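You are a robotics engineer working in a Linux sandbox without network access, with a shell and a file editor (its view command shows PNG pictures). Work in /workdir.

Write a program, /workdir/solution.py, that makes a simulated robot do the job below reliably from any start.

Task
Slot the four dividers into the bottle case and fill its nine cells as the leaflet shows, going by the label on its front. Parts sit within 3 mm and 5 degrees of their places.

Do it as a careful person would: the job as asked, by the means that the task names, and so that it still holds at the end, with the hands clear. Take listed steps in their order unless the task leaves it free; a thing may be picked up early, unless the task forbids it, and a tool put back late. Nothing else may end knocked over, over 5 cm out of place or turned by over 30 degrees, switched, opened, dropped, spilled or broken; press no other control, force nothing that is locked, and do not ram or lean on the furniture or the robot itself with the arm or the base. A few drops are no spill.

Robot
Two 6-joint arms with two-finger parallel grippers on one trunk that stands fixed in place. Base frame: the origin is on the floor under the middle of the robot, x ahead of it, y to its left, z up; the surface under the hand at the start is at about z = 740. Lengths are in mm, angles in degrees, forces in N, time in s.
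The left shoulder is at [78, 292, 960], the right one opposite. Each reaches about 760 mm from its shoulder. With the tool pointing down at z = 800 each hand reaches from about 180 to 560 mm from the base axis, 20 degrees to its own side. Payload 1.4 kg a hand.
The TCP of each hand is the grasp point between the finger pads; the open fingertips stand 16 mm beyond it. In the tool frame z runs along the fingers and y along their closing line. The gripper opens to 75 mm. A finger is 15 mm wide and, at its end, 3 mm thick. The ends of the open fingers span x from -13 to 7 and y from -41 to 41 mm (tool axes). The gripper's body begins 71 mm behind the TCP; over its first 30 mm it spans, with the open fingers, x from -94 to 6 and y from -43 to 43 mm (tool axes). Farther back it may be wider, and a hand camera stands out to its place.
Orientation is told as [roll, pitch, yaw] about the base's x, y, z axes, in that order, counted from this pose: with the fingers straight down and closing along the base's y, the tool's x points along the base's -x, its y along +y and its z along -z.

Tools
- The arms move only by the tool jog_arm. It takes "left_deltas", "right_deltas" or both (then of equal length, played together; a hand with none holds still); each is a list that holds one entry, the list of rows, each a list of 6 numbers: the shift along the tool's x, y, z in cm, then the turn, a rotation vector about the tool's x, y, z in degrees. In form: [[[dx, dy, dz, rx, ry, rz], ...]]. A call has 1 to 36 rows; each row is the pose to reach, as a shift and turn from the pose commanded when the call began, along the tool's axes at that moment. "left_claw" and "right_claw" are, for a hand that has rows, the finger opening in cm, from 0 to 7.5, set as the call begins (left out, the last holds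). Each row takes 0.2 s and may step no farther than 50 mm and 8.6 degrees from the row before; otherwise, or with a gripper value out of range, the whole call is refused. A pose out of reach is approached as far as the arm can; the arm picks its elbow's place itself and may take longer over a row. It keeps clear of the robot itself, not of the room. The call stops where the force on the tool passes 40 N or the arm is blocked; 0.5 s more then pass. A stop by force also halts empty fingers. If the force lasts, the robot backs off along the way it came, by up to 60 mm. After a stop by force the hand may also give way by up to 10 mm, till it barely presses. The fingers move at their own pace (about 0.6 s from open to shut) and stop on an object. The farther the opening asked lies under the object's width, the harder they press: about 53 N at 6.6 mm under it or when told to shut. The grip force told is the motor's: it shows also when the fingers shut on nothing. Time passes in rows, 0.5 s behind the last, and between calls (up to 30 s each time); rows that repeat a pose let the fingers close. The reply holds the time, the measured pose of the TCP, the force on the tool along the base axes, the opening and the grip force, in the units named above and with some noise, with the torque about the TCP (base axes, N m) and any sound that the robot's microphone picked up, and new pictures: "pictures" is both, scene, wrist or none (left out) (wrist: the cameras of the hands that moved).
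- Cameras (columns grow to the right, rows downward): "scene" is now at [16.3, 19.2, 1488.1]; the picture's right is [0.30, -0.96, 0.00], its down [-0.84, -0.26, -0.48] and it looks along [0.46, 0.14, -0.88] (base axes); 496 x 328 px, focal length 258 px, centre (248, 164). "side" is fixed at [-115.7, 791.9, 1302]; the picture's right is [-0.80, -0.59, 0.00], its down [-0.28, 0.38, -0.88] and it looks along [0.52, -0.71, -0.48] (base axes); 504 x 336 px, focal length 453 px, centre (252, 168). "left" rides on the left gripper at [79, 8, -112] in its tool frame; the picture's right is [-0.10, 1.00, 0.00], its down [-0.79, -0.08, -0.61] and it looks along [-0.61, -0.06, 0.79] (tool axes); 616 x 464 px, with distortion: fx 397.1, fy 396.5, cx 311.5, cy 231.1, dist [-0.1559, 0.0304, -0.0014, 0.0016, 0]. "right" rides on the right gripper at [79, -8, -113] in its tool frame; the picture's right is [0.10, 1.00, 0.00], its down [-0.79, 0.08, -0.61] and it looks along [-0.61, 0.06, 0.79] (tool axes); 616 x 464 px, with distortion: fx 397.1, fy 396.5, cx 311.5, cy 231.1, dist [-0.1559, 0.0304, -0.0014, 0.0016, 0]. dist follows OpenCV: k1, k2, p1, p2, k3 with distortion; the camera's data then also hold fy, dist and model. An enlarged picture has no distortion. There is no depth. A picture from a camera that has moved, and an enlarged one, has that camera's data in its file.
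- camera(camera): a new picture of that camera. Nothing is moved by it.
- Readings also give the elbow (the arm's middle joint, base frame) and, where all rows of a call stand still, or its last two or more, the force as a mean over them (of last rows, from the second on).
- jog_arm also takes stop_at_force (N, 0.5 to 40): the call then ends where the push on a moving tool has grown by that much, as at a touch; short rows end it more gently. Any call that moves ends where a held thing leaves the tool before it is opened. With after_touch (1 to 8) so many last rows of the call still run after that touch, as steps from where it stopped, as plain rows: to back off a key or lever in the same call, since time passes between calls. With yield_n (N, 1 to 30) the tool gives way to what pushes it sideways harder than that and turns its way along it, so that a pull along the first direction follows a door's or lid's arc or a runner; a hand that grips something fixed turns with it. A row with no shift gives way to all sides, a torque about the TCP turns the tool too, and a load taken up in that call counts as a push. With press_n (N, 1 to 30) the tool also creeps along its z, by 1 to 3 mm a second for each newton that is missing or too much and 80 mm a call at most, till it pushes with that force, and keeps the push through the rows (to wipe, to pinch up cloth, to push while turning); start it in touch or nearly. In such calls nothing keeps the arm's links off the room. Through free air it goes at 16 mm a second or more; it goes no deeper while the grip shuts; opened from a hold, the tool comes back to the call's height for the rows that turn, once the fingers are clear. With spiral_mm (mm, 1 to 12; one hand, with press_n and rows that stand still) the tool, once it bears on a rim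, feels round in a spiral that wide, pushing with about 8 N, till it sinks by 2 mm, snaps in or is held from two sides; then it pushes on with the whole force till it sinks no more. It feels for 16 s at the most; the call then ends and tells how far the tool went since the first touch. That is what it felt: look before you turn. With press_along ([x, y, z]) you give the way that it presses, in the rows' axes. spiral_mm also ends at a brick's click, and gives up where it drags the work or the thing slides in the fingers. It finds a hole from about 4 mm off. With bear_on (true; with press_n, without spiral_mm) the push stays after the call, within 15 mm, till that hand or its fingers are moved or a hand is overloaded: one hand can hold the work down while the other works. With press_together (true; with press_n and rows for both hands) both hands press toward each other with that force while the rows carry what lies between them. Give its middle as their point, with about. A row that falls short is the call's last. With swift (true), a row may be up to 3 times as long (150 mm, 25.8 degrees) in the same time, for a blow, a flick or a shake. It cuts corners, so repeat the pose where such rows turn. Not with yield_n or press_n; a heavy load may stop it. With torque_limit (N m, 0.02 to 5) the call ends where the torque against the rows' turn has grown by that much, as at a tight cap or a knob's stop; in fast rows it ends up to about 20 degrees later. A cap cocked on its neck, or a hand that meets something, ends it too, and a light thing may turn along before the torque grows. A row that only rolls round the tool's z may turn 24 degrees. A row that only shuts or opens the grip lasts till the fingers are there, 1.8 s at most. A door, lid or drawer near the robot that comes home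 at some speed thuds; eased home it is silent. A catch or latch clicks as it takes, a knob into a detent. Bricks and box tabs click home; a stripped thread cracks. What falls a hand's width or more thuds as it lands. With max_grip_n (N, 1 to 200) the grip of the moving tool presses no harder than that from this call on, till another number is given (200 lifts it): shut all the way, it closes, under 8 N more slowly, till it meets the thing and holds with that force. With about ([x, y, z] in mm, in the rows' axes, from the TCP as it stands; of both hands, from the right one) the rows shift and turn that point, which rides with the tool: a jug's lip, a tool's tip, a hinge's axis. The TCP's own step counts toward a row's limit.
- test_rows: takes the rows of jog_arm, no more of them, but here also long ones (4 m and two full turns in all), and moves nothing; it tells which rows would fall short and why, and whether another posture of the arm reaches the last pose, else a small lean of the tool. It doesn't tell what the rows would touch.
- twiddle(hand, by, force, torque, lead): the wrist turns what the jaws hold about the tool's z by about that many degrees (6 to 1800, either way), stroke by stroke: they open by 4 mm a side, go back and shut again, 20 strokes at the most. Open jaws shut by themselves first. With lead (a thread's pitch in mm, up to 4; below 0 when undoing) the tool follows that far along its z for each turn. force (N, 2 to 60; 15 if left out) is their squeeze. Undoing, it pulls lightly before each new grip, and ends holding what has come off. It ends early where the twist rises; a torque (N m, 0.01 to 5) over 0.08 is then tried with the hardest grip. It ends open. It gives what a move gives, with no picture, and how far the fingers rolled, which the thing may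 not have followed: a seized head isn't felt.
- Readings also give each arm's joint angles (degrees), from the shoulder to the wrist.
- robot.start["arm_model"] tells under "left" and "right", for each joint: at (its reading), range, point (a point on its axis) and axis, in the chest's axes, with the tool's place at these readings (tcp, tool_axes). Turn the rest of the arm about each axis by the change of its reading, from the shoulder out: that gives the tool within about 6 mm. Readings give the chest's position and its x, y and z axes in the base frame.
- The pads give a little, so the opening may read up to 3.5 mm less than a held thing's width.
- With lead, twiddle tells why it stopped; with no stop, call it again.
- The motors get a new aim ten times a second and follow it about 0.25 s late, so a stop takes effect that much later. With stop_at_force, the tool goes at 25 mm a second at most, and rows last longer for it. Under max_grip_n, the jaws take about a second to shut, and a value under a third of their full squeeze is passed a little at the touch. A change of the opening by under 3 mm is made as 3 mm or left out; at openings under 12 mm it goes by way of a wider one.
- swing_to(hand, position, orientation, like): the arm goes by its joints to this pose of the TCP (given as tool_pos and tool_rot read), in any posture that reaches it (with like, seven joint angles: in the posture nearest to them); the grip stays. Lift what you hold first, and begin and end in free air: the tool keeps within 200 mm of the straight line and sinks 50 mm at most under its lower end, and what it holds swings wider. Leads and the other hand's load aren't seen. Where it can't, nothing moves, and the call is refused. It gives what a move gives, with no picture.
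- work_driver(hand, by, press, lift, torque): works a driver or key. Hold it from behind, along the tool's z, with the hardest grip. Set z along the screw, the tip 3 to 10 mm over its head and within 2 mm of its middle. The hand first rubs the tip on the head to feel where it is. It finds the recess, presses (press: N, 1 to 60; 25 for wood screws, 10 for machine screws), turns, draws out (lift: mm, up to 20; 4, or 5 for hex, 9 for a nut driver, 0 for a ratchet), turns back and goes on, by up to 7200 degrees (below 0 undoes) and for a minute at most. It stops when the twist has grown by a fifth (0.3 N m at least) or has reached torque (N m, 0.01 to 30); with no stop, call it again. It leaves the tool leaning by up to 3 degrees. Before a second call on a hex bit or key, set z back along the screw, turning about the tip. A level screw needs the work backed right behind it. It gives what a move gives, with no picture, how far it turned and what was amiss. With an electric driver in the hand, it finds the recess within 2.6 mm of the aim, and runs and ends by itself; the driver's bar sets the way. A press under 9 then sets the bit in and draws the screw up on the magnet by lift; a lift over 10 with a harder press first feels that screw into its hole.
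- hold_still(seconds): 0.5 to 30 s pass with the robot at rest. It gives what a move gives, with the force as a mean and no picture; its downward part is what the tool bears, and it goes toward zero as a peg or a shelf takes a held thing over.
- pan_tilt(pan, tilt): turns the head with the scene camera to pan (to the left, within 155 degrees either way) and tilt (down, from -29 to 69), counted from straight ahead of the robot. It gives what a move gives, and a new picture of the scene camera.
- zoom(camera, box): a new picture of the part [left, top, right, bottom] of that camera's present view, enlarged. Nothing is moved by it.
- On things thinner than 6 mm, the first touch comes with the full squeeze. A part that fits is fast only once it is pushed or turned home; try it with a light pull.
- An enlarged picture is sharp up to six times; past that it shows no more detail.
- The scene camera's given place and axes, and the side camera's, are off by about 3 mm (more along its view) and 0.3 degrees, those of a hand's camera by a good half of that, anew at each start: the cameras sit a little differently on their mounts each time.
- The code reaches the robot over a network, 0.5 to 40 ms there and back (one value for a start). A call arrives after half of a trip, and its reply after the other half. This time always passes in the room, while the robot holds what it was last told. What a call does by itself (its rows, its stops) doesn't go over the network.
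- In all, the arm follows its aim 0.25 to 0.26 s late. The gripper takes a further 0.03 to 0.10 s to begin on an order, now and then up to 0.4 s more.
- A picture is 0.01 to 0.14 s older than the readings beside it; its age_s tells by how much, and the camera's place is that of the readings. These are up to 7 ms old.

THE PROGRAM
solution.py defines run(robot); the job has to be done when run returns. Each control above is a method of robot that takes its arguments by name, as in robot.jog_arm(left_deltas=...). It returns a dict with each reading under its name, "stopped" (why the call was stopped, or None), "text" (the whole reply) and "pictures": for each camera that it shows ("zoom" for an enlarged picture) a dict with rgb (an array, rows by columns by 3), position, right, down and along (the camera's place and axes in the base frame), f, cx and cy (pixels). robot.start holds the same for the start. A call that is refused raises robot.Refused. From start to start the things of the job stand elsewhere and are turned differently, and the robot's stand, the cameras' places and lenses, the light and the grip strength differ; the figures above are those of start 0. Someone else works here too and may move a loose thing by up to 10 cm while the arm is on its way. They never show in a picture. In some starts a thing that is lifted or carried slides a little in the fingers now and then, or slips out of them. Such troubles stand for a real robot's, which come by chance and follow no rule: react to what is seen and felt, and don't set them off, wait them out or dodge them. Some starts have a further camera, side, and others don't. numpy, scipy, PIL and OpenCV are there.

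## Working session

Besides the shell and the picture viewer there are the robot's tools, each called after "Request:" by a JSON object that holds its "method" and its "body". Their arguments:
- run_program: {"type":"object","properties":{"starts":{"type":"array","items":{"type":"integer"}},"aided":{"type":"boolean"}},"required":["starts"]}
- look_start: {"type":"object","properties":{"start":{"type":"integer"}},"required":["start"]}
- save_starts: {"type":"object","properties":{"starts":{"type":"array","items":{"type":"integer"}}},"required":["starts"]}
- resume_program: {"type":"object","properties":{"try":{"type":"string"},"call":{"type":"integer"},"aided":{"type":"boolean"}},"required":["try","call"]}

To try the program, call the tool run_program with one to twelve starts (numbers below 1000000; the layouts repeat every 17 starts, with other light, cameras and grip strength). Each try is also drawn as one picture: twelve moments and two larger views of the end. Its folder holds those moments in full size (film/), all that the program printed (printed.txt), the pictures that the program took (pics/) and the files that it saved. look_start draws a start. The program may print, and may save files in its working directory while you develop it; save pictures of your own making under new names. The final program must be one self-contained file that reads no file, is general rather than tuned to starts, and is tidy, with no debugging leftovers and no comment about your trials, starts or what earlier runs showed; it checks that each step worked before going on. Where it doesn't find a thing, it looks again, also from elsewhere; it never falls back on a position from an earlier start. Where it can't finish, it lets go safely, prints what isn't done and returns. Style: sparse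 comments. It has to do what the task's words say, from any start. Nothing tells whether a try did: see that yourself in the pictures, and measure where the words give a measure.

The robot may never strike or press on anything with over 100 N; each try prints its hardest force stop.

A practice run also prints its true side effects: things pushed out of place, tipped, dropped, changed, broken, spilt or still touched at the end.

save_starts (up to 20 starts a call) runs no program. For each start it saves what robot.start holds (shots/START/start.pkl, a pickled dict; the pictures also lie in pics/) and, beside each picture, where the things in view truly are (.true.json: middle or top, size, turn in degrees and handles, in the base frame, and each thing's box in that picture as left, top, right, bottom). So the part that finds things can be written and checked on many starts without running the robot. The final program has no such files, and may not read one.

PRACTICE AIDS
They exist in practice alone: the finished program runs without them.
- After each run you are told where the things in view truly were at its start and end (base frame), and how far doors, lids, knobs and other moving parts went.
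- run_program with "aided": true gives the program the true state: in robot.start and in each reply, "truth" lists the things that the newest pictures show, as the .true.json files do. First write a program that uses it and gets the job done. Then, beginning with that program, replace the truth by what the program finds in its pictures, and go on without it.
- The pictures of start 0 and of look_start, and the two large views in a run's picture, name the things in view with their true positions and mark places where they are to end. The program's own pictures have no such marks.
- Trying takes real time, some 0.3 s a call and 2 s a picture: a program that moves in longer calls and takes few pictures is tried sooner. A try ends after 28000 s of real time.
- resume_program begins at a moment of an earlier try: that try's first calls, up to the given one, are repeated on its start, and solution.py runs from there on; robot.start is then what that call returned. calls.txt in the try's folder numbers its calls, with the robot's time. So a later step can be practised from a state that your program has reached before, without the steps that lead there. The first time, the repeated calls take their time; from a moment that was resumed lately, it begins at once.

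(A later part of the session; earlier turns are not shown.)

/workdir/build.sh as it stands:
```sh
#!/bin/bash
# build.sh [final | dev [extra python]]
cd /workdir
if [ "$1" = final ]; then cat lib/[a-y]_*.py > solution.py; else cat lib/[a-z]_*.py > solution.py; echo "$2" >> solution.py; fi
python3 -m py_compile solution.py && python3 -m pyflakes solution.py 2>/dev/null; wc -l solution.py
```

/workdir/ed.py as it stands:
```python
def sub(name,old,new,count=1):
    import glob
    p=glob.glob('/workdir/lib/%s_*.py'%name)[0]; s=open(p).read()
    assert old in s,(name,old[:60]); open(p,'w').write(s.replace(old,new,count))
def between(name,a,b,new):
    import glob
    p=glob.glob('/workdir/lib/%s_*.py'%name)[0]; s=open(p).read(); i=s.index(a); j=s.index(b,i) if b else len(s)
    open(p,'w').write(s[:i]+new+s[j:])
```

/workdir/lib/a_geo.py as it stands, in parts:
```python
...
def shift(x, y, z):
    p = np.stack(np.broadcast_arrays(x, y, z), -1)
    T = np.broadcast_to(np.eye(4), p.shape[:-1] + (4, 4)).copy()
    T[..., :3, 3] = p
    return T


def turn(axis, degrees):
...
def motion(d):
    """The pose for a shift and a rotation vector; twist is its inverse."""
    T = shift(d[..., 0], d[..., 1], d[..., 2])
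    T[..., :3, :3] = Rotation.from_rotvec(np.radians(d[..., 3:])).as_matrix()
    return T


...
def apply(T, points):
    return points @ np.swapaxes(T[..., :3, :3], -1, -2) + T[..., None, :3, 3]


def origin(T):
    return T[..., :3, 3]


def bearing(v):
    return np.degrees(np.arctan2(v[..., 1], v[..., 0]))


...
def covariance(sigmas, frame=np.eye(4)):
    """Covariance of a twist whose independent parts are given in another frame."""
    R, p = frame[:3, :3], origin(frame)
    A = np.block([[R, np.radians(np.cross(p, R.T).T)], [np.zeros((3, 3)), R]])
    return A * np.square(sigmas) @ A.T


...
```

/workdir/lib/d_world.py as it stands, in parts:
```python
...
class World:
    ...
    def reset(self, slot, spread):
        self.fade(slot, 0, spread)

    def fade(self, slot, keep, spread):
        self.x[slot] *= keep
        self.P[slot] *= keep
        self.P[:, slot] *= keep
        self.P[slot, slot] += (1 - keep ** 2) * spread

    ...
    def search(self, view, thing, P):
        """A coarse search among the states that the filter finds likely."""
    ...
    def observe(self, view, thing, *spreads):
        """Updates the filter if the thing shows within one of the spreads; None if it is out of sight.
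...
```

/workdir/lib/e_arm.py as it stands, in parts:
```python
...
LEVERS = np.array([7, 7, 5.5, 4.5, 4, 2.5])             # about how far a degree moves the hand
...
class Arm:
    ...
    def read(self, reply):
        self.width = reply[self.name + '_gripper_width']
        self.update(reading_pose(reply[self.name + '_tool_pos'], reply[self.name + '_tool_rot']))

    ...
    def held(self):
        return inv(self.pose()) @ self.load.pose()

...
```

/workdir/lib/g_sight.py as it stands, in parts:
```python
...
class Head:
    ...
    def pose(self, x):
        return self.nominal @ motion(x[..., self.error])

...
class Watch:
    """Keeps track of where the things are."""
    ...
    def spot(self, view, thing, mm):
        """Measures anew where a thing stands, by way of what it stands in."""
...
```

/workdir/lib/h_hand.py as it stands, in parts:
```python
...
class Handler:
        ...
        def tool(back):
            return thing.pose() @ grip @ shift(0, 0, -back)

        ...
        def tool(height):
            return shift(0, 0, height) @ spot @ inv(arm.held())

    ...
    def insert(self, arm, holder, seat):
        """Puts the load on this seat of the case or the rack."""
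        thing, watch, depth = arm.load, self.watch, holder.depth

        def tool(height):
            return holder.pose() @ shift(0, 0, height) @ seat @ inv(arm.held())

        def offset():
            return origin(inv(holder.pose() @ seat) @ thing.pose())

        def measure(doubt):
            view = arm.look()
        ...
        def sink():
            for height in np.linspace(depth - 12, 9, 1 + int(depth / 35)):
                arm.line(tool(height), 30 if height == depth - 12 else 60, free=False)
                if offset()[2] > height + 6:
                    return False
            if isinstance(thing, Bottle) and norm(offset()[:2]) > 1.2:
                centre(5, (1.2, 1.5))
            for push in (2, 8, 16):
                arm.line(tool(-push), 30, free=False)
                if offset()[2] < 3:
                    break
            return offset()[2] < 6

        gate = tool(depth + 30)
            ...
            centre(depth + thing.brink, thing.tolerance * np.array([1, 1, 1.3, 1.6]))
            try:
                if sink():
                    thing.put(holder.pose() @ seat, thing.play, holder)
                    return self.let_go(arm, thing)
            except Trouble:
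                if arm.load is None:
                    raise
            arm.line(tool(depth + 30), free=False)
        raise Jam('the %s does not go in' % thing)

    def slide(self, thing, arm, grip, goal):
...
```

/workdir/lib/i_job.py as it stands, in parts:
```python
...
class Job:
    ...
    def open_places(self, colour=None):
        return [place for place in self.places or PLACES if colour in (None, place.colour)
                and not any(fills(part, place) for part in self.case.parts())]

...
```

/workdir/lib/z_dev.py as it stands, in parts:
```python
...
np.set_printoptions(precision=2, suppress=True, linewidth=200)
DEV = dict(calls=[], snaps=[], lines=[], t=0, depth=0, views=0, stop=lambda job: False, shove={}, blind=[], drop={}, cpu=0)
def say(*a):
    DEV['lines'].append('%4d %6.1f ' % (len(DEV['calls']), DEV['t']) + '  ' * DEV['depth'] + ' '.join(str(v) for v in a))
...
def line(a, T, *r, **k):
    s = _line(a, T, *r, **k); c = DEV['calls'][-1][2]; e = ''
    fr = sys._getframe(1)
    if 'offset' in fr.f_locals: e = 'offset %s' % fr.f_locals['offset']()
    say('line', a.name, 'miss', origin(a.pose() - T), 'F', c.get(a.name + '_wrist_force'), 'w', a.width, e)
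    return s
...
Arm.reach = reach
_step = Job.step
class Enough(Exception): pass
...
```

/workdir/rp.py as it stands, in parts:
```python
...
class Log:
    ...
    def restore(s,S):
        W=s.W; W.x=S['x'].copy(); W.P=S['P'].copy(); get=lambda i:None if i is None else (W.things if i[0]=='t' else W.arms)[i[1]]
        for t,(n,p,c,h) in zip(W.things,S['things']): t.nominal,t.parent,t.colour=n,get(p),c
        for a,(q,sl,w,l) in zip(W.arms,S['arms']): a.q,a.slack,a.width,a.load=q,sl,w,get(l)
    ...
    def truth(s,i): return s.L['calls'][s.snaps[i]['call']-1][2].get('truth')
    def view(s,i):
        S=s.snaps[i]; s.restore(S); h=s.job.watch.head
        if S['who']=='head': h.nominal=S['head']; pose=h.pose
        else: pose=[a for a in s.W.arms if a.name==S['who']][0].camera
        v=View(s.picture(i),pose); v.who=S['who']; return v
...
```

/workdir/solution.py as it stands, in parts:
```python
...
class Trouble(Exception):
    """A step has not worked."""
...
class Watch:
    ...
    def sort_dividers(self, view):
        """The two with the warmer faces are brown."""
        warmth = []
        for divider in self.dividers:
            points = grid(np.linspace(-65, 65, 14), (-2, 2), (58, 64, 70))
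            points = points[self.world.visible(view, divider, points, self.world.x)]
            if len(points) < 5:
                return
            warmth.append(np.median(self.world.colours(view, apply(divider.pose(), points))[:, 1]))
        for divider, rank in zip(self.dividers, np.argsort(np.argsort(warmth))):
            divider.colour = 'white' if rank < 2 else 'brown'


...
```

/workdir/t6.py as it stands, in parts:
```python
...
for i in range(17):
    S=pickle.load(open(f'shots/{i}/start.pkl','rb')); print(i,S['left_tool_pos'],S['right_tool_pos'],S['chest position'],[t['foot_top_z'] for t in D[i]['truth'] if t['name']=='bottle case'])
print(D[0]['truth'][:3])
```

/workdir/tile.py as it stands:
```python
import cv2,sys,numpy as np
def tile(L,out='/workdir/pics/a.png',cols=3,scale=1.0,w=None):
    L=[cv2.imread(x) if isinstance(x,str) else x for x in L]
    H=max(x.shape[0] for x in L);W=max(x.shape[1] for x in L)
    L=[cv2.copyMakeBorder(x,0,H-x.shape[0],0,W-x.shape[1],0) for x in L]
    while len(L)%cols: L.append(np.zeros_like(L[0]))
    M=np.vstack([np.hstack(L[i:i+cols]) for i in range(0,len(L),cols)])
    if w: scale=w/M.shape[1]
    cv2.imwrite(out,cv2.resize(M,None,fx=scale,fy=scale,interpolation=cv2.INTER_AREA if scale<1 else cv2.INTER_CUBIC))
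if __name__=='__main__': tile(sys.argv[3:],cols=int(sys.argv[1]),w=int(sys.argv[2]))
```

View /workdir/pics/a.png

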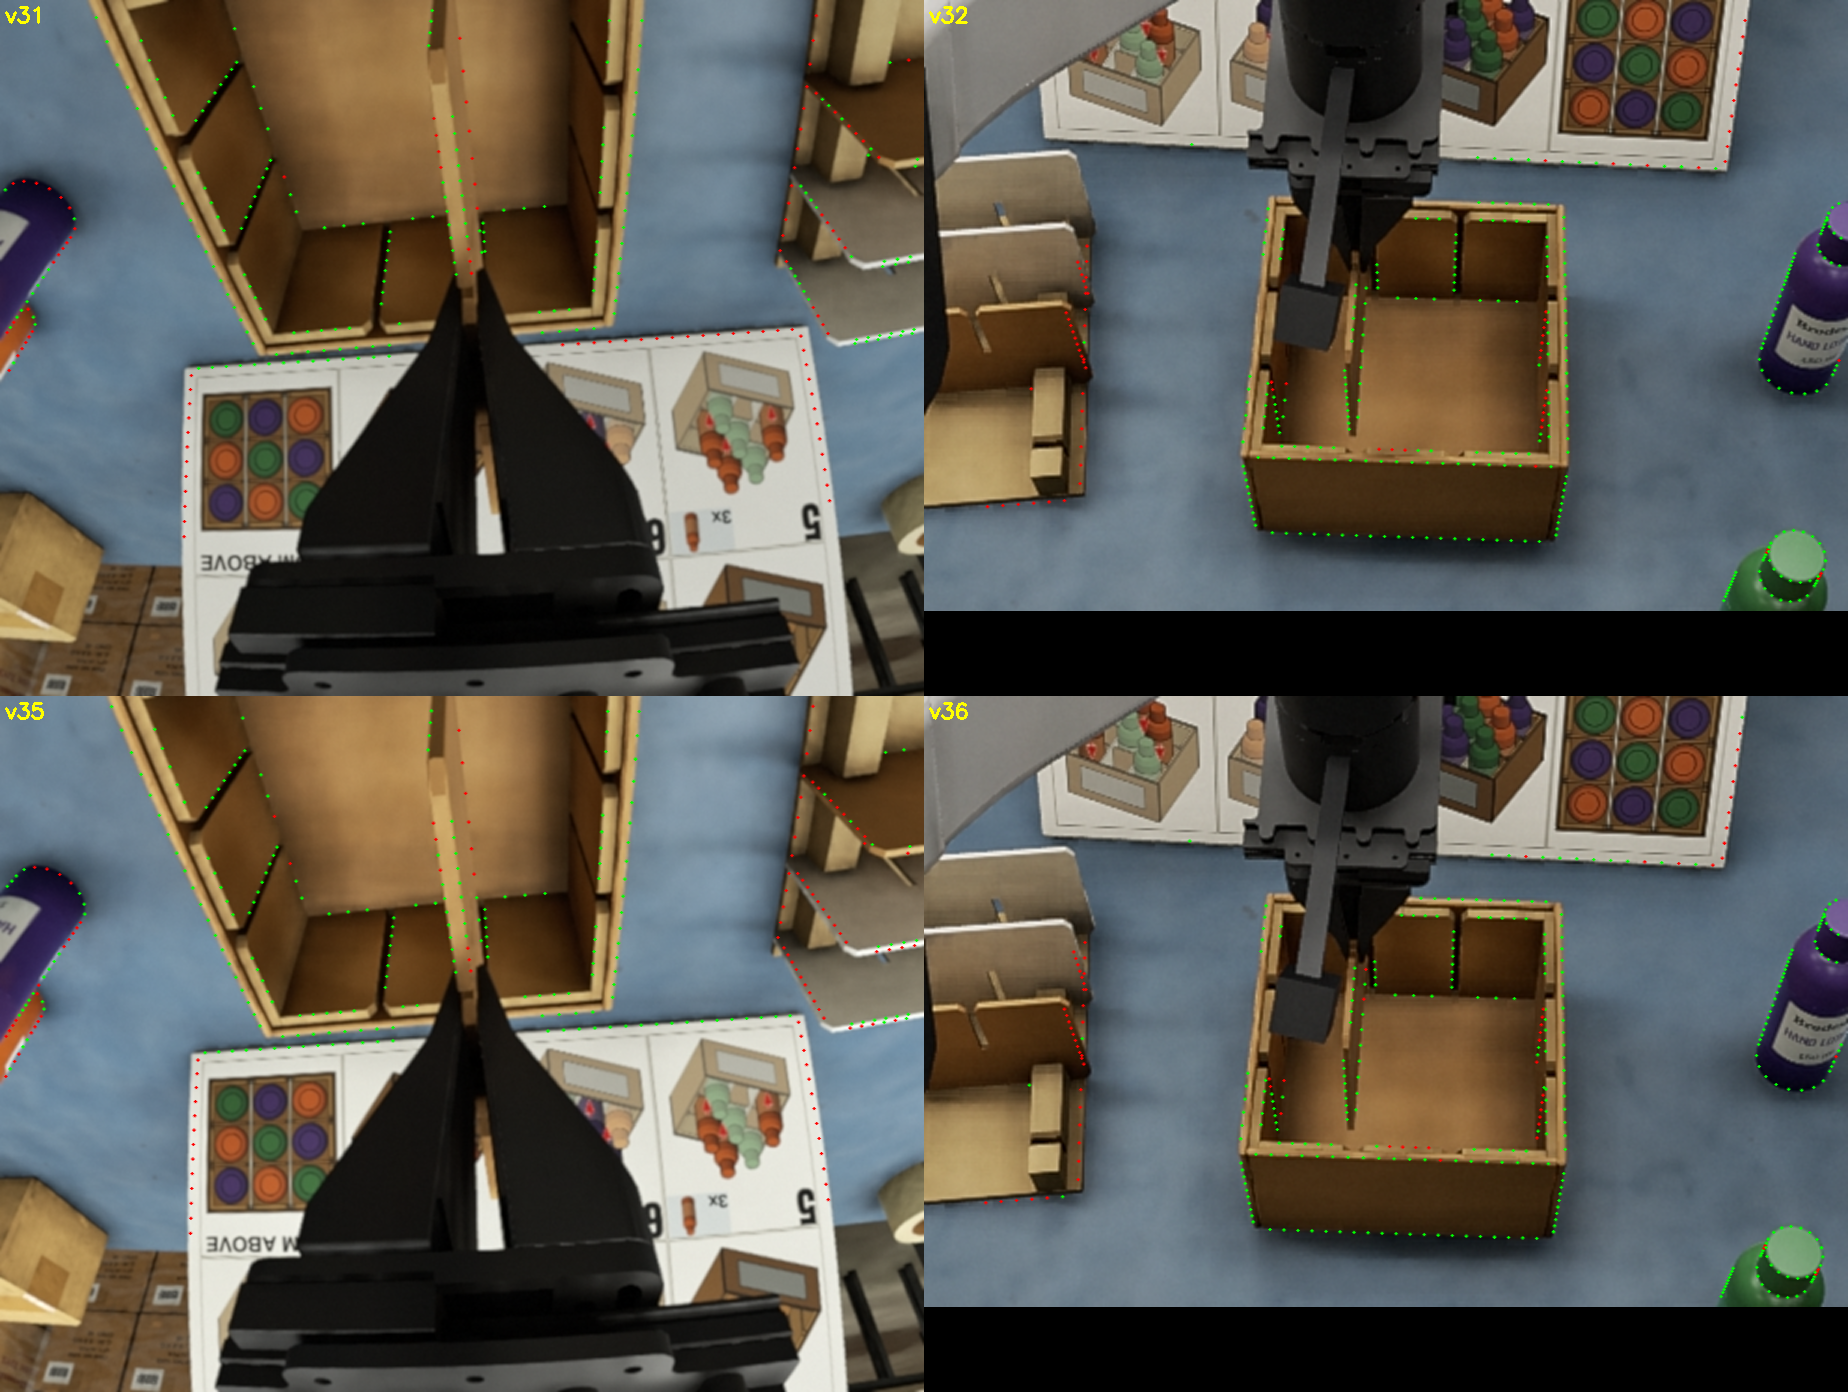

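```bash
cd /workdir && cat t18.py; cat dv.py; ls runs; df -h /workdir | tail -1
```

```text
from t17 import *
def observe(W,view,thing,spreads,pen,enough):
    best,state=.5,None
    for k,spread in enumerate(spreads):
        a,n,x,P=W.fit(view,thing,spread)
        if n<24 and k==0: return None
        share=a/max(n,24)-pen*k
        if share>best: best,state=share,(x,P)
        if best>enough: break
    if state: W.x,W.P=state
    return bool(state)
def make(sig=(1,.1,3,.2,1.5,.1),wrist=(4,),head=(4,),h0=1,pen=.15,enough=(.5,.7),w1=.5):
    def load(watch,v,arm,ks,e):
        g=inv(arm.held()); return observe(watch.world,v,arm.load,[covariance(k*np.array(sig),g) for k in ks],pen,e)
    def policy(watch,arm,get):
        v=get(1); watch.spot(v,watch.case,3); load(watch,v,arm,(1,)+wrist,enough[0])
        v=get(2); found=watch.spot(v,watch.case,.3),load(watch,v,arm,(w1,)+wrist,enough[0])
        v=get(3); watch.spot(v,watch.case,.1 if found[0] else 1)
        return bool(load(watch,v,arm,(h0,)+head,enough[1]) or found[1])
    return policy
if __name__=='__main__':
    bench({'a':make(),'b':make(wrist=()),'c':make(pen=.2,enough=(.6,.6)),'d':make(pen=.15,enough=(.5,.7),h0=.5),'e':make(pen=.1,wrist=(),head=(3,6),enough=(.5,.8))},slips={k:SLIPS[k] for k in ('none','z6','r-8','x4r4')})
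"""dev helpers (offline)"""
import glob,pickle,time,sys
SRC=''.join(open(f).read() for f in sorted(glob.glob('/workdir/lib/[a-y]_*.py')))
exec(compile(SRC,'lib','exec'))
from tile import tile
np.set_printoptions(precision=2,suppress=True,linewidth=200)
def overlay(W,view,things,x=None,scale=2,im=None):
    x=W.x if x is None else x
    if im is None: im=cv2.resize(np.uint8(view.rgb[:,:,::-1]),None,fx=scale,fy=scale,interpolation=cv2.INTER_CUBIC)
    for t in things:
        if t.nominal is None: continue
        E=W.outline(view,t,x)
        if not len(E): continue
        uv,n=view.trace(inv(view.pose(x))@t.pose(x),E); o,f=view.match(uv,n,E[:,9:],2)
        for u,g in zip(uv,f&(abs(o)<1)): cv2.circle(im,tuple(np.int32(((u+.5)*scale-.5)*16)),16,(0,255,0) if g else (0,0,255),-1,cv2.LINE_AA,4)
    return im
002_start2
003_start0
004_start0
005_start12
006_start0
007_start0
008_start17
008_start18
008_start19
009_start20
009_start21
009_start22
009_start23
009_start24
009_start25
009_start26
009_start27
009_start28
009_start29
009_start30
009_start31
010_start32
010_start33
011_start0
012_start1
012_start4
012_start9
013_start1
013_start4
013_start9
014_start36
014_start41
014_start42
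015_start37
015_start39
015_start40
016_start44
016_start45
016_start46
016_start47
017_start48
017_start49
017_start50
017_start51
018_start54
018_start56
018_start68
019_start57
019_start68
/dev/vda        252G  6.0G   76G   8% /
```

```bash
cd /workdir && cat t17.py; cat t14.py; ls -la *.pkl
```

```text
"""in-hand measurement benchmark: synthetic slips on logged insertions"""
from rp import *
import collections
SLIPS={'none':[0,0,0,0,0,0],'z6':[0,0,6,0,0,0],'z11':[0,0,11,0,0,0],'x4r4':[4,0,3,0,4,0],'r-8':[0,0,2,0,-8,0]}
def bench(policies,slips=SLIPS,kinds=(Bottle,Divider),verbose=False):
    R=collections.defaultdict(list)
    for f in sorted(glob.glob('seq/*.pkl')):
        G=Log(f); W=G.W; watch=G.job.watch; case=watch.case
        for seq in G.L['seqs']:
            views=[G.view(k) for k in seq[1:]]; G.restore(G.snaps[seq[1]])
            arm=[a for a in W.arms if a.load][0]; t=arm.load
            if not isinstance(t,kinds): continue
            T=G.truth(seq[3]); c=[u for u in T if u['name']=='bottle case']; cand=[u for u in T if u['name'].endswith('bottle' if isinstance(t,Bottle) else 'divider')]
            if not c: continue
            for name,slip in slips.items():
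                for pn,policy in policies.items():
                    G.restore(G.snaps[seq[1]]); W.random=np.random.default_rng(1)
                    up=inv(arm.pose())@shift(*origin(arm.pose()))@turn(Z,bearing(arm.pose()[:3,1])-90)
                    t.nominal=up@motion(np.array(slip,float))@inv(up)@t.nominal
                    def get(k):
                        S=G.snaps[seq[k]]
                        for a,(q,sl,w,l) in zip(W.arms,S['arms']):
                            W.fade(a.drift,np.exp(-norm((a.q-q)*LEVERS)/250),np.eye(6)*.05**2); a.q,a.slack,a.width=q,sl,w
                        W.reset(W.jitter,covariance([0.1]*3+[0.04 if k<3 else 0.005]*3))
                        if k==3: watch.head.nominal=S['head']
                        v=views[k-1]; p=v.pose0=getattr(v,'pose0',v.pose); v.pose=lambda x:p(x)@motion(x[...,W.jitter]); return v
                    try: ok=policy(watch,arm,get)
                    except Trouble: ok=False
                    mid=apply(t.pose(),np.array([[0,0,t.height/2]]))[0]-origin(case.pose())-[0,0,43]
                    u=min(cand,key=lambda u:norm(np.subtract(u['centre'],c[0]['centre'])-mid))
                    e=np.subtract(u['centre'],c[0]['centre'])-mid; tilt=np.degrees(np.arccos(min(1,t.pose()[2,2])))
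                    row=(norm(e[:2]),abs(e[2]),abs(tilt-u.get('tilt',0)),not ok)
                    R[(type(t).__name__,name,pn)].append(row)
                    if verbose and (row[0]>3 or row[1]>4 or row[2]>3 or not ok): print(f[4:-4],seq[1],t,name,pn,np.array(row))
    for k,v in sorted(R.items()):
        v=np.array(v,float); print('%-8s%-6s%-8s'%k,len(v),'xy',np.percentile(v[:,0],[50,90,100]).round(1),'z',np.percentile(v[:,1],[50,90,100]).round(1),'tilt',np.percentile(v[:,2],[50,90,100]).round(1),'bad %d lost %d'%(((v[:,0]>3)|(v[:,1]>4)|(v[:,2]>3)).sum(),v[:,3].sum()))
def current(watch,arm,get):
    v=get(1); watch.spot(v,watch.case,3); watch.spot_load(v,arm,1)
    v=get(2); found=watch.spot(v,watch.case,.3),watch.spot_load(v,arm,.5)
    v=get(3); watch.spot(v,watch.case,.1 if found[0] else 1)
    return bool(watch.spot_load(v,arm,.1 if found[1] else 1) or found[1])
if __name__=='__main__': bench({'cur':current})
"""load estimate (before the view) against truth, in the case's frame"""
from rp import *
for d in sorted(sum([glob.glob('runs/%s*'%a) for a in sys.argv[1:] if a[0]!='-'],[])):
    G=Log(d[5:]); W=G.W; print('==',d); line=''; last=None
    for i,S in enumerate(G.snaps):
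        G.restore(S); arms=[a for a in W.arms if a.load]
        if not arms: continue
        t=arms[0].load; T=G.truth(i); case=G.job.case
        c=[u for u in T if u['name']=='bottle case']
        if not c or not case.known: continue
        before=apply(t.pose(),np.array([[0,0,t.height/2]]))[0]-origin(case.pose())-[0,0,43]
        if i+1<len(G.snaps):
            fits=[f for f in S['fits'] if f[1]=='observe' and W.things[f[0]] is case]
        cand=[u for u in T if u['name'].endswith('bottle' if isinstance(t,Bottle) else 'divider')]
        if not cand: continue
        u=min(cand,key=lambda u:norm(np.subtract(u['centre'],c[0]['centre'])-before))
        e=(np.subtract(u['centre'],c[0]['centre'])-before)
        if isinstance(t,Divider): e=e@t.pose()[:3,:3]
        if t is not last: line+='\n%s#%d'%(t,W.things.index(t)); last=t
        line+=' v%d%s(%.0f,%.0f,%.0f)'%(i,S['who'][0],*e)
    print(line)
    if '-v' in sys.argv: print(u)
-rw-r--r-- 1 agent agent    56197 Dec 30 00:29 cal12.pkl
-rw-r--r-- 1 agent agent 41556050 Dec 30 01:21 survey.pkl
```

```bash
cd /workdir && export OMP_NUM_THREADS=1 && mkdir -p seqd && cat > t28.py <<'EOF'
"""cut the first measuring sequence of every divider insertion out of the logs"""
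from rp import *
for d in sorted(sum([glob.glob('runs/%s*'%a) for a in sys.argv[1:]],[])):
    L=pickle.load(open(d+'/log.pkl','rb')); S=L['snaps']; seqs=[]
    load=lambda s:[a[3][1] for a in s['arms'] if a[3]]
    for i in range(1,len(S)-3):
        if [s['who']=='head' for s in S[i:i+4]]==[True,False,False,True] and load(S[i]) and 3<=load(S[i])[0]<=6 and all(load(s)==load(S[i]) for s in S[i:i+4]) and not load(S[i-1]) and any(f[0]==0 and f[1]=='observe' for f in S[i+3]['fits']):
            seqs.append(list(range(i,i+4)))
    keep={S[k]['call']-1 for q in seqs for k in q[1:]}
    for k,c in enumerate(L['calls']):
        if k not in keep and c[0]!='pan_tilt': c[2].pop('pictures',None)
    for k,s in enumerate(S):
        s['fits']=[]
        if not any(k in q for q in seqs): s['P']=None
    L['seqs']=seqs; pickle.dump(L,open('seqd/%s.pkl'%d[5:],'wb')); print(d,len(seqs),end='; ')
EOF
python3 t28.py 013 014 015 016 017 018 019
cat > t29.py <<'EOF'
from rp import *
import collections
def make(sig,ks=(1,.5,.7),wide=4,wsig=None):
    def load(watch,v,arm,*sigs):
        g=inv(arm.held()); pads=shift(*origin(g))@turn(Z,bearing(g[:3,1])-90)
        return watch.world.observe(v,arm.load,*[covariance(s,pads) for s in sigs])
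    sig=np.array(sig); ws=np.array(wsig or [1,.1,3,.2,1.5,.1])
    def policy(watch,arm,get):
        v=get(1); watch.spot(v,watch.case,3); load(watch,v,arm,ks[0]*sig)
        v=get(2); found=watch.spot(v,watch.case,.3),load(watch,v,arm,ks[1]*sig)
        v=get(3); watch.spot(v,watch.case,.1 if found[0] else 1)
        return bool(load(watch,v,arm,ks[2]*sig,wide*ws) or found[1])
    return policy
def bench(policies,slips):
    R=collections.defaultdict(list)
    for f in sorted(glob.glob('seqd/*.pkl')):
        G=Log(f); W=G.W; watch=G.job.watch; case=watch.case
        for seq in G.L['seqs']:
            views=[G.view(k) for k in seq[1:]]; G.restore(G.snaps[seq[1]])
            arm=[a for a in W.arms if a.load][0]; t=arm.load
            T=G.truth(seq[3]); c=[u for u in T if u['name']=='bottle case']; cand=[u for u in T if u['name']=='divider' and u['centre'][2]>800]
            if not c or not cand: continue
            for name,slip in slips.items():
                for pn,policy in policies.items():
                    G.restore(G.snaps[seq[1]]); W.random=np.random.default_rng(1)
                    up=inv(arm.pose())@shift(*origin(arm.pose()))@turn(Z,bearing(arm.pose()[:3,1])-90)
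                    t.nominal=up@motion(np.array(slip,float))@inv(up)@t.nominal
                    def get(k):
                        S=G.snaps[seq[k]]
                        for a,(q,sl,w,l) in zip(W.arms,S['arms']):
                            W.fade(a.drift,np.exp(-norm((a.q-q)*LEVERS)/250),np.eye(6)*.05**2); a.q,a.slack,a.width=q,sl,w
                        W.reset(W.jitter,covariance([0.1]*3+[0.04 if k<3 else 0.005]*3))
                        if k==3: watch.head.nominal=S['head']
                        v=views[k-1]; p=v.pose0=getattr(v,'pose0',v.pose); v.pose=lambda x:p(x)@motion(x[...,W.jitter]); return v
                    try: ok=policy(watch,arm,get)
                    except Trouble: ok=False
                    mid=apply(t.pose(),np.array([[0,0,39]]))[0]-origin(case.pose())-[0,0,43]; u=cand[0]
                    e=(np.subtract(u['centre'],c[0]['centre'])-mid)@t.pose()[:3,:3]
                    pitch=abs(np.degrees(np.arcsin(t.pose()[2,0]))); tp=np.degrees((u['foot_top_z'][1]-u['foot_top_z'][0]-78)/150)
                    R[(name,pn)].append((*abs(e),abs(pitch-tp),not ok))
    for k,v in sorted(R.items()):
        v=np.array(v,float); print('%-6s%-6s'%k,len(v),*['%s rms %.2f max %.1f |'%(n,np.sqrt((v[:,i]**2).mean()),v[:,i].max()) for i,n in enumerate(['x','y','z','pitch'])],'x>1.5: %d lost %d'%((v[:,0]>1.5).sum(),v[:,4].sum()),flush=True)
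if __name__=='__main__':
    bench({'cur':make([1,.1,3,.2,1.5,.1]),'zonly':make([.2,.1,3,.2,.2,.1]),'tight':make([.2,.1,.5,.2,.2,.1]),'mid':make([.4,.1,1.5,.2,.5,.1])},{'none':[0]*6,'z6':[0,0,6,0,0,0]})
EOF
time python3 t29.py
```

```text
runs/013_start1 4; runs/013_start4 4; runs/013_start9 4; runs/014_start36 4; runs/014_start41 4; runs/014_start42 4; runs/015_start37 4; runs/015_start39 5; runs/015_start40 4; runs/016_start44 4; runs/016_start45 5; runs/016_start46 4; runs/016_start47 4; runs/017_start48 3; runs/017_start49 2; runs/017_start50 3; runs/017_start51 0; runs/018_start54 3; runs/018_start56 4; runs/018_start68 4; runs/019_start57 5; runs/019_start68 4; none  cur    82 x rms 0.70 max 2.2 | y rms 0.44 max 1.1 | z rms 1.23 max 2.7 | pitch rms 0.28 max 1.0 | x>1.5: 3 lost 0
none  mid    82 x rms 0.96 max 3.6 | y rms 0.43 max 1.0 | z rms 1.15 max 2.7 | pitch rms 0.23 max 0.6 | x>1.5: 9 lost 0
none  tight  82 x rms 0.99 max 3.7 | y rms 0.46 max 1.6 | z rms 1.32 max 7.3 | pitch rms 0.27 max 1.5 | x>1.5: 9 lost 0
none  zonly  82 x rms 1.00 max 3.7 | y rms 0.44 max 1.1 | z rms 1.34 max 3.9 | pitch rms 0.22 max 0.7 | x>1.5: 10 lost 0
z6    cur    82 x rms 0.63 max 2.0 | y rms 0.45 max 1.3 | z rms 1.94 max 6.1 | pitch rms 0.35 max 1.4 | x>1.5: 2 lost 0
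z6    mid    82 x rms 0.88 max 3.4 | y rms 0.49 max 1.7 | z rms 2.82 max 7.4 | pitch rms 0.30 max 1.5 | x>1.5: 6 lost 0
z6    tight  82 x rms 0.97 max 3.1 | y rms 0.53 max 1.7 | z rms 3.50 max 7.7 | pitch rms 0.33 max 1.6 | x>1.5: 10 lost 0
z6    zonly  82 x rms 0.86 max 2.5 | y rms 0.48 max 1.7 | z rms 2.25 max 7.4 | pitch rms 0.27 max 1.4 | x>1.5: 7 lost 0
real	2m37.247s
user	2m26.156s
sys	0m0.576s
```

```bash
cd /workdir && export OMP_NUM_THREADS=1 && cat > t30.py <<'EOF'
from t29 import *
bench({'xl':make([1.6,.1,3,.2,.5,.1]),'xz':make([1,.1,1.5,.2,.5,.1]),'xzt':make([1.6,.1,1.2,.2,.4,.1]),'xp':make([1,.1,3,.2,.7,.1])},{'none':[0]*6,'z6':[0,0,6,0,0,0]})
EOF
python3 t30.py; cat > t31.py <<'EOF'
from rp import *
G=Log(sys.argv[1]); a,b=map(int,sys.argv[2:4])
for k in range(a,b):
    c=G.L['calls'][k-1]
    if c[0]=='jog_arm': print(k,c[2]['left_tool_pos'],c[2]['left_tool_rot'],c[2]['left_wrist_force'],c[2]['left_torque'])
EOF
python3 t31.py 019_start57 79 101;python3 t31.py 019_start57 133 143
```

```text
none  xl     82 x rms 0.69 max 2.4 | y rms 0.44 max 1.1 | z rms 1.17 max 2.6 | pitch rms 0.22 max 0.7 | x>1.5: 3 lost 0
none  xp     82 x rms 0.68 max 2.1 | y rms 0.51 max 2.3 | z rms 1.57 max 9.0 | pitch rms 0.31 max 1.8 | x>1.5: 3 lost 0
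none  xz     82 x rms 0.64 max 2.1 | y rms 0.43 max 1.0 | z rms 1.10 max 2.2 | pitch rms 0.22 max 0.6 | x>1.5: 2 lost 0
none  xzt    82 x rms 0.65 max 2.4 | y rms 0.43 max 1.0 | z rms 1.03 max 2.1 | pitch rms 0.22 max 0.7 | x>1.5: 2 lost 0
z6    xl     82 x rms 0.67 max 2.3 | y rms 0.51 max 2.3 | z rms 2.05 max 9.2 | pitch rms 0.29 max 1.8 | x>1.5: 3 lost 0
z6    xp     82 x rms 0.63 max 2.0 | y rms 0.45 max 1.3 | z rms 1.89 max 6.0 | pitch rms 0.23 max 0.7 | x>1.5: 2 lost 0
z6    xz     82 x rms 0.80 max 3.8 | y rms 0.45 max 1.2 | z rms 2.63 max 6.8 | pitch rms 0.24 max 0.8 | x>1.5: 4 lost 0
z6    xzt    82 x rms 0.69 max 2.3 | y rms 0.45 max 1.2 | z rms 2.79 max 6.8 | pitch rms 0.23 max 0.7 | x>1.5: 2 lost 0
79 [442.7, 75.1, 908.5] [-0.5, -8.0, 1.5] [6.2, -5.5, 0.7] [0.12, 0.03, 0.07]
82 [442.8, 74.0, 909.7] [-0.4, -7.3, 1.9] [-9.0, 4.3, -2.1] [0.04, -0.08, -0.06]
83 [442.6, 73.1, 904.8] [-0.7, -7.0, 1.9] [0.1, -1.9, 2.7] [0.1, 0.05, 0.05]
84 [441.7, 73.5, 904.1] [-1.1, -6.7, 1.6] [8.0, -4.2, 1.2] [0.08, 0.02, 0.03]
85 [439.8, 72.5, 893.8] [-1.0, -6.8, 1.5] [8.2, -4.4, 10.8] [0.11, 0.51, -0.04]
86 [439.8, 72.3, 926.6] [-0.9, -6.7, 1.4] [-9.2, 6.4, -2.7] [-0.09, 0.01, -0.08]
87 [440.2, 71.4, 914.1] [-0.8, -6.9, 1.5] [9.1, -4.7, 2.1] [-0.03, 0.1, -0.07]
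90 [439.9, 72.2, 908.1] [-0.7, -8.0, 1.4] [10.2, -5.2, 1.6] [-0.02, 0.1, -0.05]
91 [439.7, 72.6, 904.5] [-0.8, -8.4, 1.4] [9.7, -5.0, 1.5] [-0.01, 0.05, -0.06]
92 [438.8, 72.5, 893.6] [-0.6, -8.6, 1.2] [8.5, -3.3, 9.5] [0.07, 0.52, -0.07]
93 [438.7, 75.1, 923.9] [-0.6, -8.0, 1.6] [-7.8, 4.6, -3.2] [0.04, -0.12, -0.05]
94 [440.3, 74.1, 915.4] [-0.7, -8.2, 1.6] [-1.2, 0.3, 2.9] [0.08, 0.04, -0.09]
97 [439.4, 73.8, 905.9] [-0.6, -10.5, 1.5] [10.0, -4.5, 1.4] [-0.01, 0.11, -0.04]
98 [438.3, 71.7, 901.8] [-0.6, -10.8, 1.3] [8.8, -5.5, 1.7] [-0.01, 0.1, -0.07]
99 [440.2, 74.5, 892.1] [-0.8, -11.5, 1.8] [7.2, -3.7, 10.7] [0.07, 0.57, 0.01]
100 [439.2, 75.8, 923.5] [-0.5, -10.7, 1.8] [-9.9, 4.7, -2.9] [0.03, -0.08, 0.05]
133 [442.4, 73.9, 908.7] [-0.7, -2.2, 1.7] [8.9, -6.2, 0.7] [0.12, 0.02, 0.09]
136 [442.0, 74.5, 908.0] [-0.9, -1.9, 1.8] [-10.0, 4.7, -3.4] [0.04, -0.07, 0.04]
137 [441.9, 74.7, 902.5] [-1.0, -1.9, 1.6] [10.6, -7.3, 2.1] [0.1, 0.01, 0.01]
138 [442.2, 74.4, 882.0] [-1.0, -1.9, 1.9] [1.6, -1.7, 3.3] [0.08, 0.05, -0.04]
139 [440.7, 72.1, 857.4] [-1.1, -1.8, 1.5] [0.5, 0.6, 2.3] [0.03, 0.05, 0.02]
140 [439.3, 73.3, 825.2] [-0.8, -1.7, 1.2] [-7.8, 4.2, 1.2] [-0.09, 0.03, 0.06]
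141 [439.8, 72.9, 817.6] [-0.6, -1.6, 1.5] [-2.9, 2.4, 3.4] [0.0, -0.07, -0.09]
142 [440.6, 72.6, 815.7] [-0.6, -1.7, 1.4] [-1.8, 1.2, 1.6] [0.0, 0.12, -0.03]
```

```bash
cd /workdir && export OMP_NUM_THREADS=1 && cat > e35.py <<'EOF'
from ed import *
sub('e',"""        self.width = reply[self.name + '_gripper_width']
""","""        self.width, self.torque = reply[self.name + '_gripper_width'], reply[self.name + '_torque']
""")
sub('h',"thing, watch, depth = arm.load, self.watch, holder.depth\n","thing, watch, depth, target = arm.load, self.watch, holder.depth, seat\n")
sub('h',"shift(0, 0, height) @ seat @ inv(arm.held())","shift(0, 0, height) @ target @ inv(arm.held())")
sub('h',"return origin(inv(holder.pose() @ seat) @ thing.pose())","return origin(inv(holder.pose() @ target) @ thing.pose())")
sub('h',"return offset()[2] < 6\n","return offset()[2] < 9\n")
sub('h',"""                    raise
            arm.line(tool(depth + 30), free=False)
""","""                    raise
            # A divider that has come down on one end is aimed toward the other.
            torque = thing.pose()[:3, 1] @ arm.torque
            if isinstance(thing, Divider) and abs(torque) > 0.25:
                target = target @ shift(np.copysign(2, torque), 0, 0)
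            arm.line(tool(depth + 30), free=False)
""")
sub('z',"_step = Job.step","""_spot_load = Watch.spot_load
def spot_load(w, v, a, *k):
    r = _spot_load(w, v, a, *k); n = len(DEV['job'].open_places())
    if v.who == 'head' and n in DEV['bias'] and k[0] < 2.5:
        a.load.nominal = a.load.nominal @ shift(*DEV['bias'][n]); say('BIAS', DEV['bias'][n])
    return r
Watch.spot_load = spot_load
_step = Job.step""")
sub('z',"drop={},","drop={}, bias={},")
EOF
python3 e35.py; grep -B8 -A10 "left the hand" runs/019_start68/log.txt | cut -c1-150; ./build.sh dev "DEV['bias']={13:(3.5,0,0),12:(-3.5,0,0),11:(3.5,0,0),10:(0,0,6),9:(0,0,7),8:(3,3,0)}; DEV['stop']=lambda j: len(j.open_places())<=7"
```

```text
 240  413.3   v78 head green bottle#8 29/33 [-2.36 -0.54 -2.   -0.19  0.73  0.  ] 
 242  418.2   line right miss [-1.45 -2.95 -2.85] F [1.7, -1.2, 1.9] w 24.1 
 243  419.9   line right miss [0.72 0.49 1.19] F [1.3, -1.4, 3.0] w 24.1 
 245  423.8 TAKE left green bottle#8 tilt 10 at [291. -25. 740.]
 250  434.1   v80 left green bottle#8 78/86 [ 1.28 -0.53  0.08 -0.03  0.02  0.01] 
 251  436.5   line left miss [-0.49  0.2   0.51] F [0.0, -0.3, 3.4] w 44.1 
 252  438.6   line left miss [-0.43 -1.01  0.21] F [1.0, 1.4, 3.5] w 44.1 
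 254  442.6   STOPPED stopped in row 7 (left hand): the held thing left the tool; the commanded pose is now the measured one
 254  442.6   TROUBLE the green bottle has left the hand
 254  442.6 TAKE_STOCK 
 258  449.5   v81 head green bottle#8 76/86 [ 0.45  0.17  0.01 -0.    0.    0.  ] 
 258  449.5   -> [('case', [429.0, 218.0, 740.0]), ('rack', [397.0, 447.0, 740.0]), ('green bottle', [296.0, -24.0, 740.0]), ('orange bottle', [383.0,
 258  449.5 TAKE left green bottle#8 tilt 10 at [296. -24. 740.]
 262  456.9   v83 left green bottle#8 71/86 [-0.   -1.04  0.19 -0.04  0.01  0.01] 
 263  459.2   line left miss [-0.02  0.21  1.62] F [1.1, 0.6, 2.0] w 44.1 
 264  461.3   line left miss [ 0.05 -0.33  0.22] F [0.1, 1.1, 3.6] w 44.1 
 266  465.4   line left miss [ 0.66 -0.52 -2.16] F [-0.6, -0.1, -6.5] w 24.1 
 266  465.4   -> width 24.1
 266  465.4 INSERT left green bottle case seat [0. 0. 4.] tilt 10
1903 solution.py
```

Request:
{"method": "run_program", "body": {"starts": [57,60], "aided": true}}

```text
start 57: the program ran to its end; ended at 540 s after 323 calls; force stops 0; side effects: none; picture: runs/020_start57/film.png
truly, at the start (base frame, mm): bottle case middle [483.0, 25.0, 783.0], turned -177.0 degrees; divider middle [391.0, 290.0, 785.0], turned -80.0 degrees; divider middle [441.0, 299.0, 785.0], turned -80.0 degrees; divider middle [490.0, 308.0, 785.0], turned -80.0 degrees; divider middle [539.0, 317.0, 785.0], turned -80.0 degrees; body wash bottle middle [248.0, -153.0, 808.0], turned 179.0 degrees; shampoo bottle middle [303.0, -225.0, 808.0], turned 26.0 degrees; hand lotion bottle middle [294.0, -361.0, 808.0], turned -97.0 degrees; shampoo bottle middle [319.0, -132.0, 808.0], turned -75.0 degrees; hand lotion bottle middle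 [402.0, -266.0, 808.0], turned -93.0 degrees; body wash bottle middle [442.0, -355.0, 808.0], turned -81.0 degrees; hand lotion bottle middle [502.0, -166.0, 808.0], turned -83.0 degrees; body wash bottle middle [574.0, -238.0, 808.0], turned -66.0 degrees; shampoo bottle middle [502.0, -271.0, 808.0], turned 27.0 degrees; divider holder middle [465.0, 304.0, 754.0], turned -80.0 degrees
truly, at the end (base frame, mm): bottle case middle [439.0, 58.0, 783.0], turned -176.0 degrees; divider middle [438.0, 81.0, 783.0], turned 4.0 degrees; divider middle [441.0, 34.0, 783.0], turned 4.0 degrees; divider middle [415.0, 56.0, 783.0], turned -86.0 degrees; divider middle [463.0, 59.0, 783.0], turned -86.0 degrees; body wash bottle middle [248.0, -153.0, 808.0], turned 179.0 degrees; shampoo bottle middle [303.0, -225.0, 808.0], turned 26.0 degrees; hand lotion bottle middle [294.0, -361.0, 808.0], turned -97.0 degrees; shampoo bottle middle [387.0, 103.0, 812.0], turned -52.0 degrees; hand lotion bottle middle [402.0, -266.0, 808.0], turned -93.0 degrees; body wash bottle middle [442.0, -355.0, 808.0], turned -81.0 degrees; hand lotion bottle middle [502.0, -166.0, 808.0], turned -83.0 degrees; body wash bottle middle [574.0, -238.0, 808.0], turned -66.0 degrees; shampoo bottle middle [439.0, 58.0, 812.0], turned 74.0 degrees; divider holder middle [465.0, 304.0, 754.0], turned -80.0 degrees
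 323  539.5  filled 6 calls 323 pics 91 real 672 cpu 38
Trouble: the brown divider does not go in

start 60: the program ran to its end; ended at 544 s after 326 calls; force stops 0; side effects: none; picture: runs/020_start60/film.png
truly, at the start (base frame, mm): bottle case middle [514.0, 153.0, 783.0], turned 90.0 degrees; divider middle [479.0, 390.0, 785.0], turned -107.0 degrees; divider middle [527.0, 376.0, 785.0], turned -107.0 degrees; divider middle [575.0, 361.0, 785.0], turned -107.0 degrees; divider middle [623.0, 347.0, 785.0], turned -107.0 degrees; body wash bottle middle [436.0, 8.0, 808.0], turned -167.0 degrees; shampoo bottle middle [308.0, -146.0, 808.0], turned 172.0 degrees; hand lotion bottle middle [299.0, -269.0, 808.0], turned 29.0 degrees; shampoo bottle middle [356.0, -16.0, 808.0], turned -127.0 degrees; hand lotion bottle middle [421.0, -119.0, 808.0], turned -68.0 degrees; body wash bottle middle [483.0, -264.0, 808.0], turned -31.0 degrees; hand lotion bottle middle [604.0, -107.0, 808.0], turned -37.0 degrees; body wash bottle middle [572.0, -204.0, 808.0], turned -14.0 degrees; shampoo bottle middle [629.0, -275.0, 808.0], turned 4.0 degrees; divider holder middle [551.0, 369.0, 754.0], turned -107.0 degrees
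truly, at the end (base frame, mm): bottle case middle [481.0, 169.0, 783.0], turned 88.0 degrees; divider middle [457.0, 169.0, 783.0], turned 88.0 degrees; divider middle [505.0, 168.0, 783.0], turned 88.0 degrees; divider middle [482.0, 193.0, 783.0], turned 179.0 degrees; divider middle [480.0, 144.0, 783.0], turned 178.0 degrees; body wash bottle middle [436.0, 8.0, 808.0], turned -167.0 degrees; shampoo bottle middle [483.0, 166.0, 812.0], turned -110.0 degrees; hand lotion bottle middle [299.0, -269.0, 808.0], turned 29.0 degrees; shampoo bottle middle [432.0, 123.0, 812.0], turned -108.0 degrees; hand lotion bottle middle [421.0, -119.0, 808.0], turned -68.0 degrees; body wash bottle middle [483.0, -264.0, 808.0], turned -31.0 degrees; hand lotion bottle middle [604.0, -107.0, 808.0], turned -37.0 degrees; body wash bottle middle [572.0, -204.0, 808.0], turned -14.0 degrees; shampoo bottle middle [629.0, -275.0, 808.0], turned 4.0 degrees; divider holder middle [555.0, 373.0, 754.0], turned -105.0 degrees
 326  543.7  filled 6 calls 326 pics 92 real 677 cpu 38
Trouble: the green bottle sits too far to one side and is put in once more
```

```bash
cd /workdir && export OMP_NUM_THREADS=1 && cat > t32.py <<'EOF'
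"""per insertion: the height reached in each sink, with torque"""
import sys,glob,re,pickle
for d in sorted(sum([glob.glob('runs/%s*'%a) for a in sys.argv[1:]],[])):
    L=pickle.load(open(d+'/log.pkl','rb')); print('==',d,end='')
    for l in open(d+'/log.txt'):
        if 'INSERT' in l: print('\n',l.split('INSERT')[1].strip()[:60],end=': ')
        elif 'BIAS' in l: print('B',end=' ')
        elif 'TROUBLE' in l: print('!',end=' ')
        m=re.search(r'^ *(\d+).*line (\w+) miss \[(.*?)\] F \[(.*?)\].*offset \[(.*?)\]',l)
        if m:
            miss=[float(v) for v in m[3].split()]; o=[float(v) for v in m[5].split()]; c=L['calls'][int(m[1])-1][2]
            if miss[2]>5 or o[2]<6: print('z%.0f F%.0f T%s'%(o[2],c[m[2]+'_wrist_force'][2],c[m[2]+'_torque'][:2]),end='; ')
    print()
EOF
python3 t32.py 020
```

```text
== runs/020_start57
 left brown divider case seat [ 0.  24.1  4. ] tilt 10: B z75 F10 T[0.07, 0.44]; B z78 F10 T[0.14, 0.23]; z77 F9 T[0.12, 0.44]; ! 
 left brown divider rack seat [  0. -75.   6.] tilt 13: B z0 F5 T[0.07, 0.08]; 
 left brown divider case seat [ 0.  24.1  4. ] tilt 5: B z77 F10 T[0.07, 0.42]; B z0 F3 T[0.0, 0.06]; 
 left brown divider case seat [ -0.  -24.1   4. ] tilt 10: B z71 F0 T[0.09, 0.03]; z2 F4 T[-0.01, 0.22]; 
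 left white divider case seat [-24.1   0.    4. ] tilt 5: B z1 F4 T[0.24, 0.12]; 
 left white divider case seat [24.1 -0.   4. ] tilt 15: B z5 F9 T[0.02, 0.15]; z6 F10 T[-0.03, 0.15]; z6 F15 T[0.21, 0.21]; 
 left green bottle case seat [-48.2  48.2   4. ] tilt 15: B z6 F7 T[0.1, 0.12]; z6 F12 T[0.29, 0.22]; z5 F15 T[0.29, 0.18]; 
 right green bottle case seat [0. 0. 4.] tilt 30: B z77 F8 T[-0.26, 0.23]; B z80 F8 T[-0.31, 0.18]; z2 F5 T[-0.17, 0.21]; 
== runs/020_start60
 left brown divider case seat [-24.1   0.    4. ] tilt 5: B z1 F5 T[0.09, 0.04]; 
 left brown divider case seat [24.1 -0.   4. ] tilt 20: B z80 F4 T[0.15, 0.0]; B z1 F4 T[0.14, 0.05]; 
 left white divider case seat [ 0.  24.1  4. ] tilt 25: B z78 F7 T[0.04, -0.14]; B z1 F6 T[0.04, 0.42]; 
 left white divider case seat [ -0.  -24.1   4. ] tilt 30: B z20 F9 T[0.0, 0.65]; B z6 F9 T[0.06, 0.58]; z6 F10 T[0.02, 0.65]; z6 F16 T[-0.09, 0.47]; 
 left green bottle case seat [-48.2 -48.2   4. ] tilt 15: B z6 F8 T[0.13, 0.23]; z6 F11 T[-0.01, 0.26]; z6 F15 T[0.11, 0.18]; 
 left green bottle case seat [0. 0. 4.] tilt 20: B z4 F2 T[0.07, 0.12]; z5 F-4 T[0.12, 0.07]; z1 F4 T[0.05, 0.19]; 
 left green bottle case seat [0. 0. 4.] tilt 20: B z5 F1 T[0.0, 0.11]; z1 F4 T[-0.03, 0.23]; 
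```

```bash
cd /workdir && export OMP_NUM_THREADS=1 && cat > e36.py <<'EOF'
from ed import *
sub('g',"""            if len(points) < 5:
                return
""","""            if len(points) < 5:
                raise Trouble('the colours of the dividers are not to be seen')
""")
EOF
python3 e36.py && ./build.sh final && python3 lint.py solution.py; grep -n "#" solution.py | cut -c1-140; awk 'length>120' solution.py | wc -l; grep -n -i "start [0-9]\|trial\|debug\|DEV\|truth\|open(" solution.py
```

```text
1774 solution.py
unused local slope prism 97
unused local soft strength 190
unused local poses scan 594
unused local inner solids 789
unused local done follow 836
unused local divider rack_effort 1133
unused local front prepare 1630
unused local grips best_seat 1676
unused local solids best_seat 1676
unused globals ['run', 'CELLS', 'Place', 'seat']
attrs never loaded ['shoulder', 'wall']
attrs not defined here ['BORDER_REPLICATE', 'GaussianBlur', 'INTER_LINEAR', 'Refused', 'Sobel', 'T', '__name__', '_replace', 'all', 'any', 'append', 'arange', 'arccos', 'arcsin', 'arctan2', 'argmax', 'argmin', 'argsort', 'arm', 'array', 'array_split', 'as_euler', 'as_matrix', 'as_rotvec', 'asarray', 'astype', 'block', 'broadcast_arrays', 'broadcast_to', 'ceil', 'choice', 'clip', 'concatenate', 'copy', 'copysign', 'cos', 'cost', 'cumsum', 'default_rng', 'degrees', 'diag', 'diff', 'eigh', 'einsum', 'exp', 'eye', 'flatnonzero', 'float32', 'from_matrix', 'from_rotvec', 'full', 'get', 'hstack', 'hypot', 'index', 'inf', 'interp', 'isfinite', 'jog_arm', 'join', 'kind', 'linalg', 'linspace', 'log', 'lower', 'max', 'maximum', 'mean', 'median', 'merge', 'meshgrid', 'min', 'minimum', 'moveaxis', 'normal', 'ones_like', 'pad', 'pan_tilt', 'pi', 'place', 'prod', 'r_', 'radians', 'remap', 'reshape',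 'resize', 'shape', 'sign', 'sin', 'sort', 'split', 'sqrt', 'square', 'stack', 'start', 'sum', 'svd', 'swapaxes', 'swing_to', 'thing', 'tile', 'tolist', 'transpose', 'uniform', 'unique', 'unravel_index', 'vstack', 'where', 'zeros', 'zoom']
long lines []
21:# Geometry
85:# Solids are convex, each a set of 14 planes with outward normals.
132:# Pictures
134:# Directions in the feature space (brightness, red against blue, green against both).
162:        # The head camera counts from the corner of the first pixel, not from its middle.
213:        # The logarithm shifts edges toward their dark side, so finish on the plain colours.
230:# Things. Each has its origin in the middle of its underside.
262:    turns = np.eye(4)[None]    # those that leave its shape the same
458:# Estimation
557:                # Blur may move all edges in or out alike.
657:# Arms
669:LEVERS = np.array([7, 7, 5.5, 4.5, 4, 2.5])             # about how far a degree moves the hand
670:FRICTION = np.array([0.3, 1.3, 0.7, 0.55, 0.5, 0.55])   # how far a joint trails its command
671:SAG = np.array([0, 0.45, 0.35, 0.4, 0, 0])              # and how far it gives under a bottle
672:# A finger along the tool's z: the x of its slanted back, and its thickness.
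846:        # The shoulder's friction grows with the reach.
856:        # Back from a stretch, the hand needs a while to get to where it is read.
910:# Routes
913:BLANKET = np.array([block(160, 1500, -1500, 1500, 0, TABLE + 140)])    # whatever may have been moved
978:# Plans
981:Pick = namedtuple('Pick', 'cost arm thing grip place')    # with no place, the bottle is set down on the way
988:# The leaflet's steps; its rows run from the back of the case to the label.
997:BACK = 45.0                          # the hand comes in along its fingers from this far
998:DETOUR = 8.0                         # the cost of setting a bottle down to grip it anew
999:HOPELESS = 120.0                     # and that of what is out of reach
1013:        self.whim = 0    # the chance in the choice of a grip; it grows while steps fail
1175:# Looking
1354:# Handling
1429:        # The fingers centre the thing and turn it parallel to themselves.
1510:            # A divider that has come down on one end is aimed toward the other.
1538:# The job
1540:PATIENCE = 16    # steps without progress
0
```

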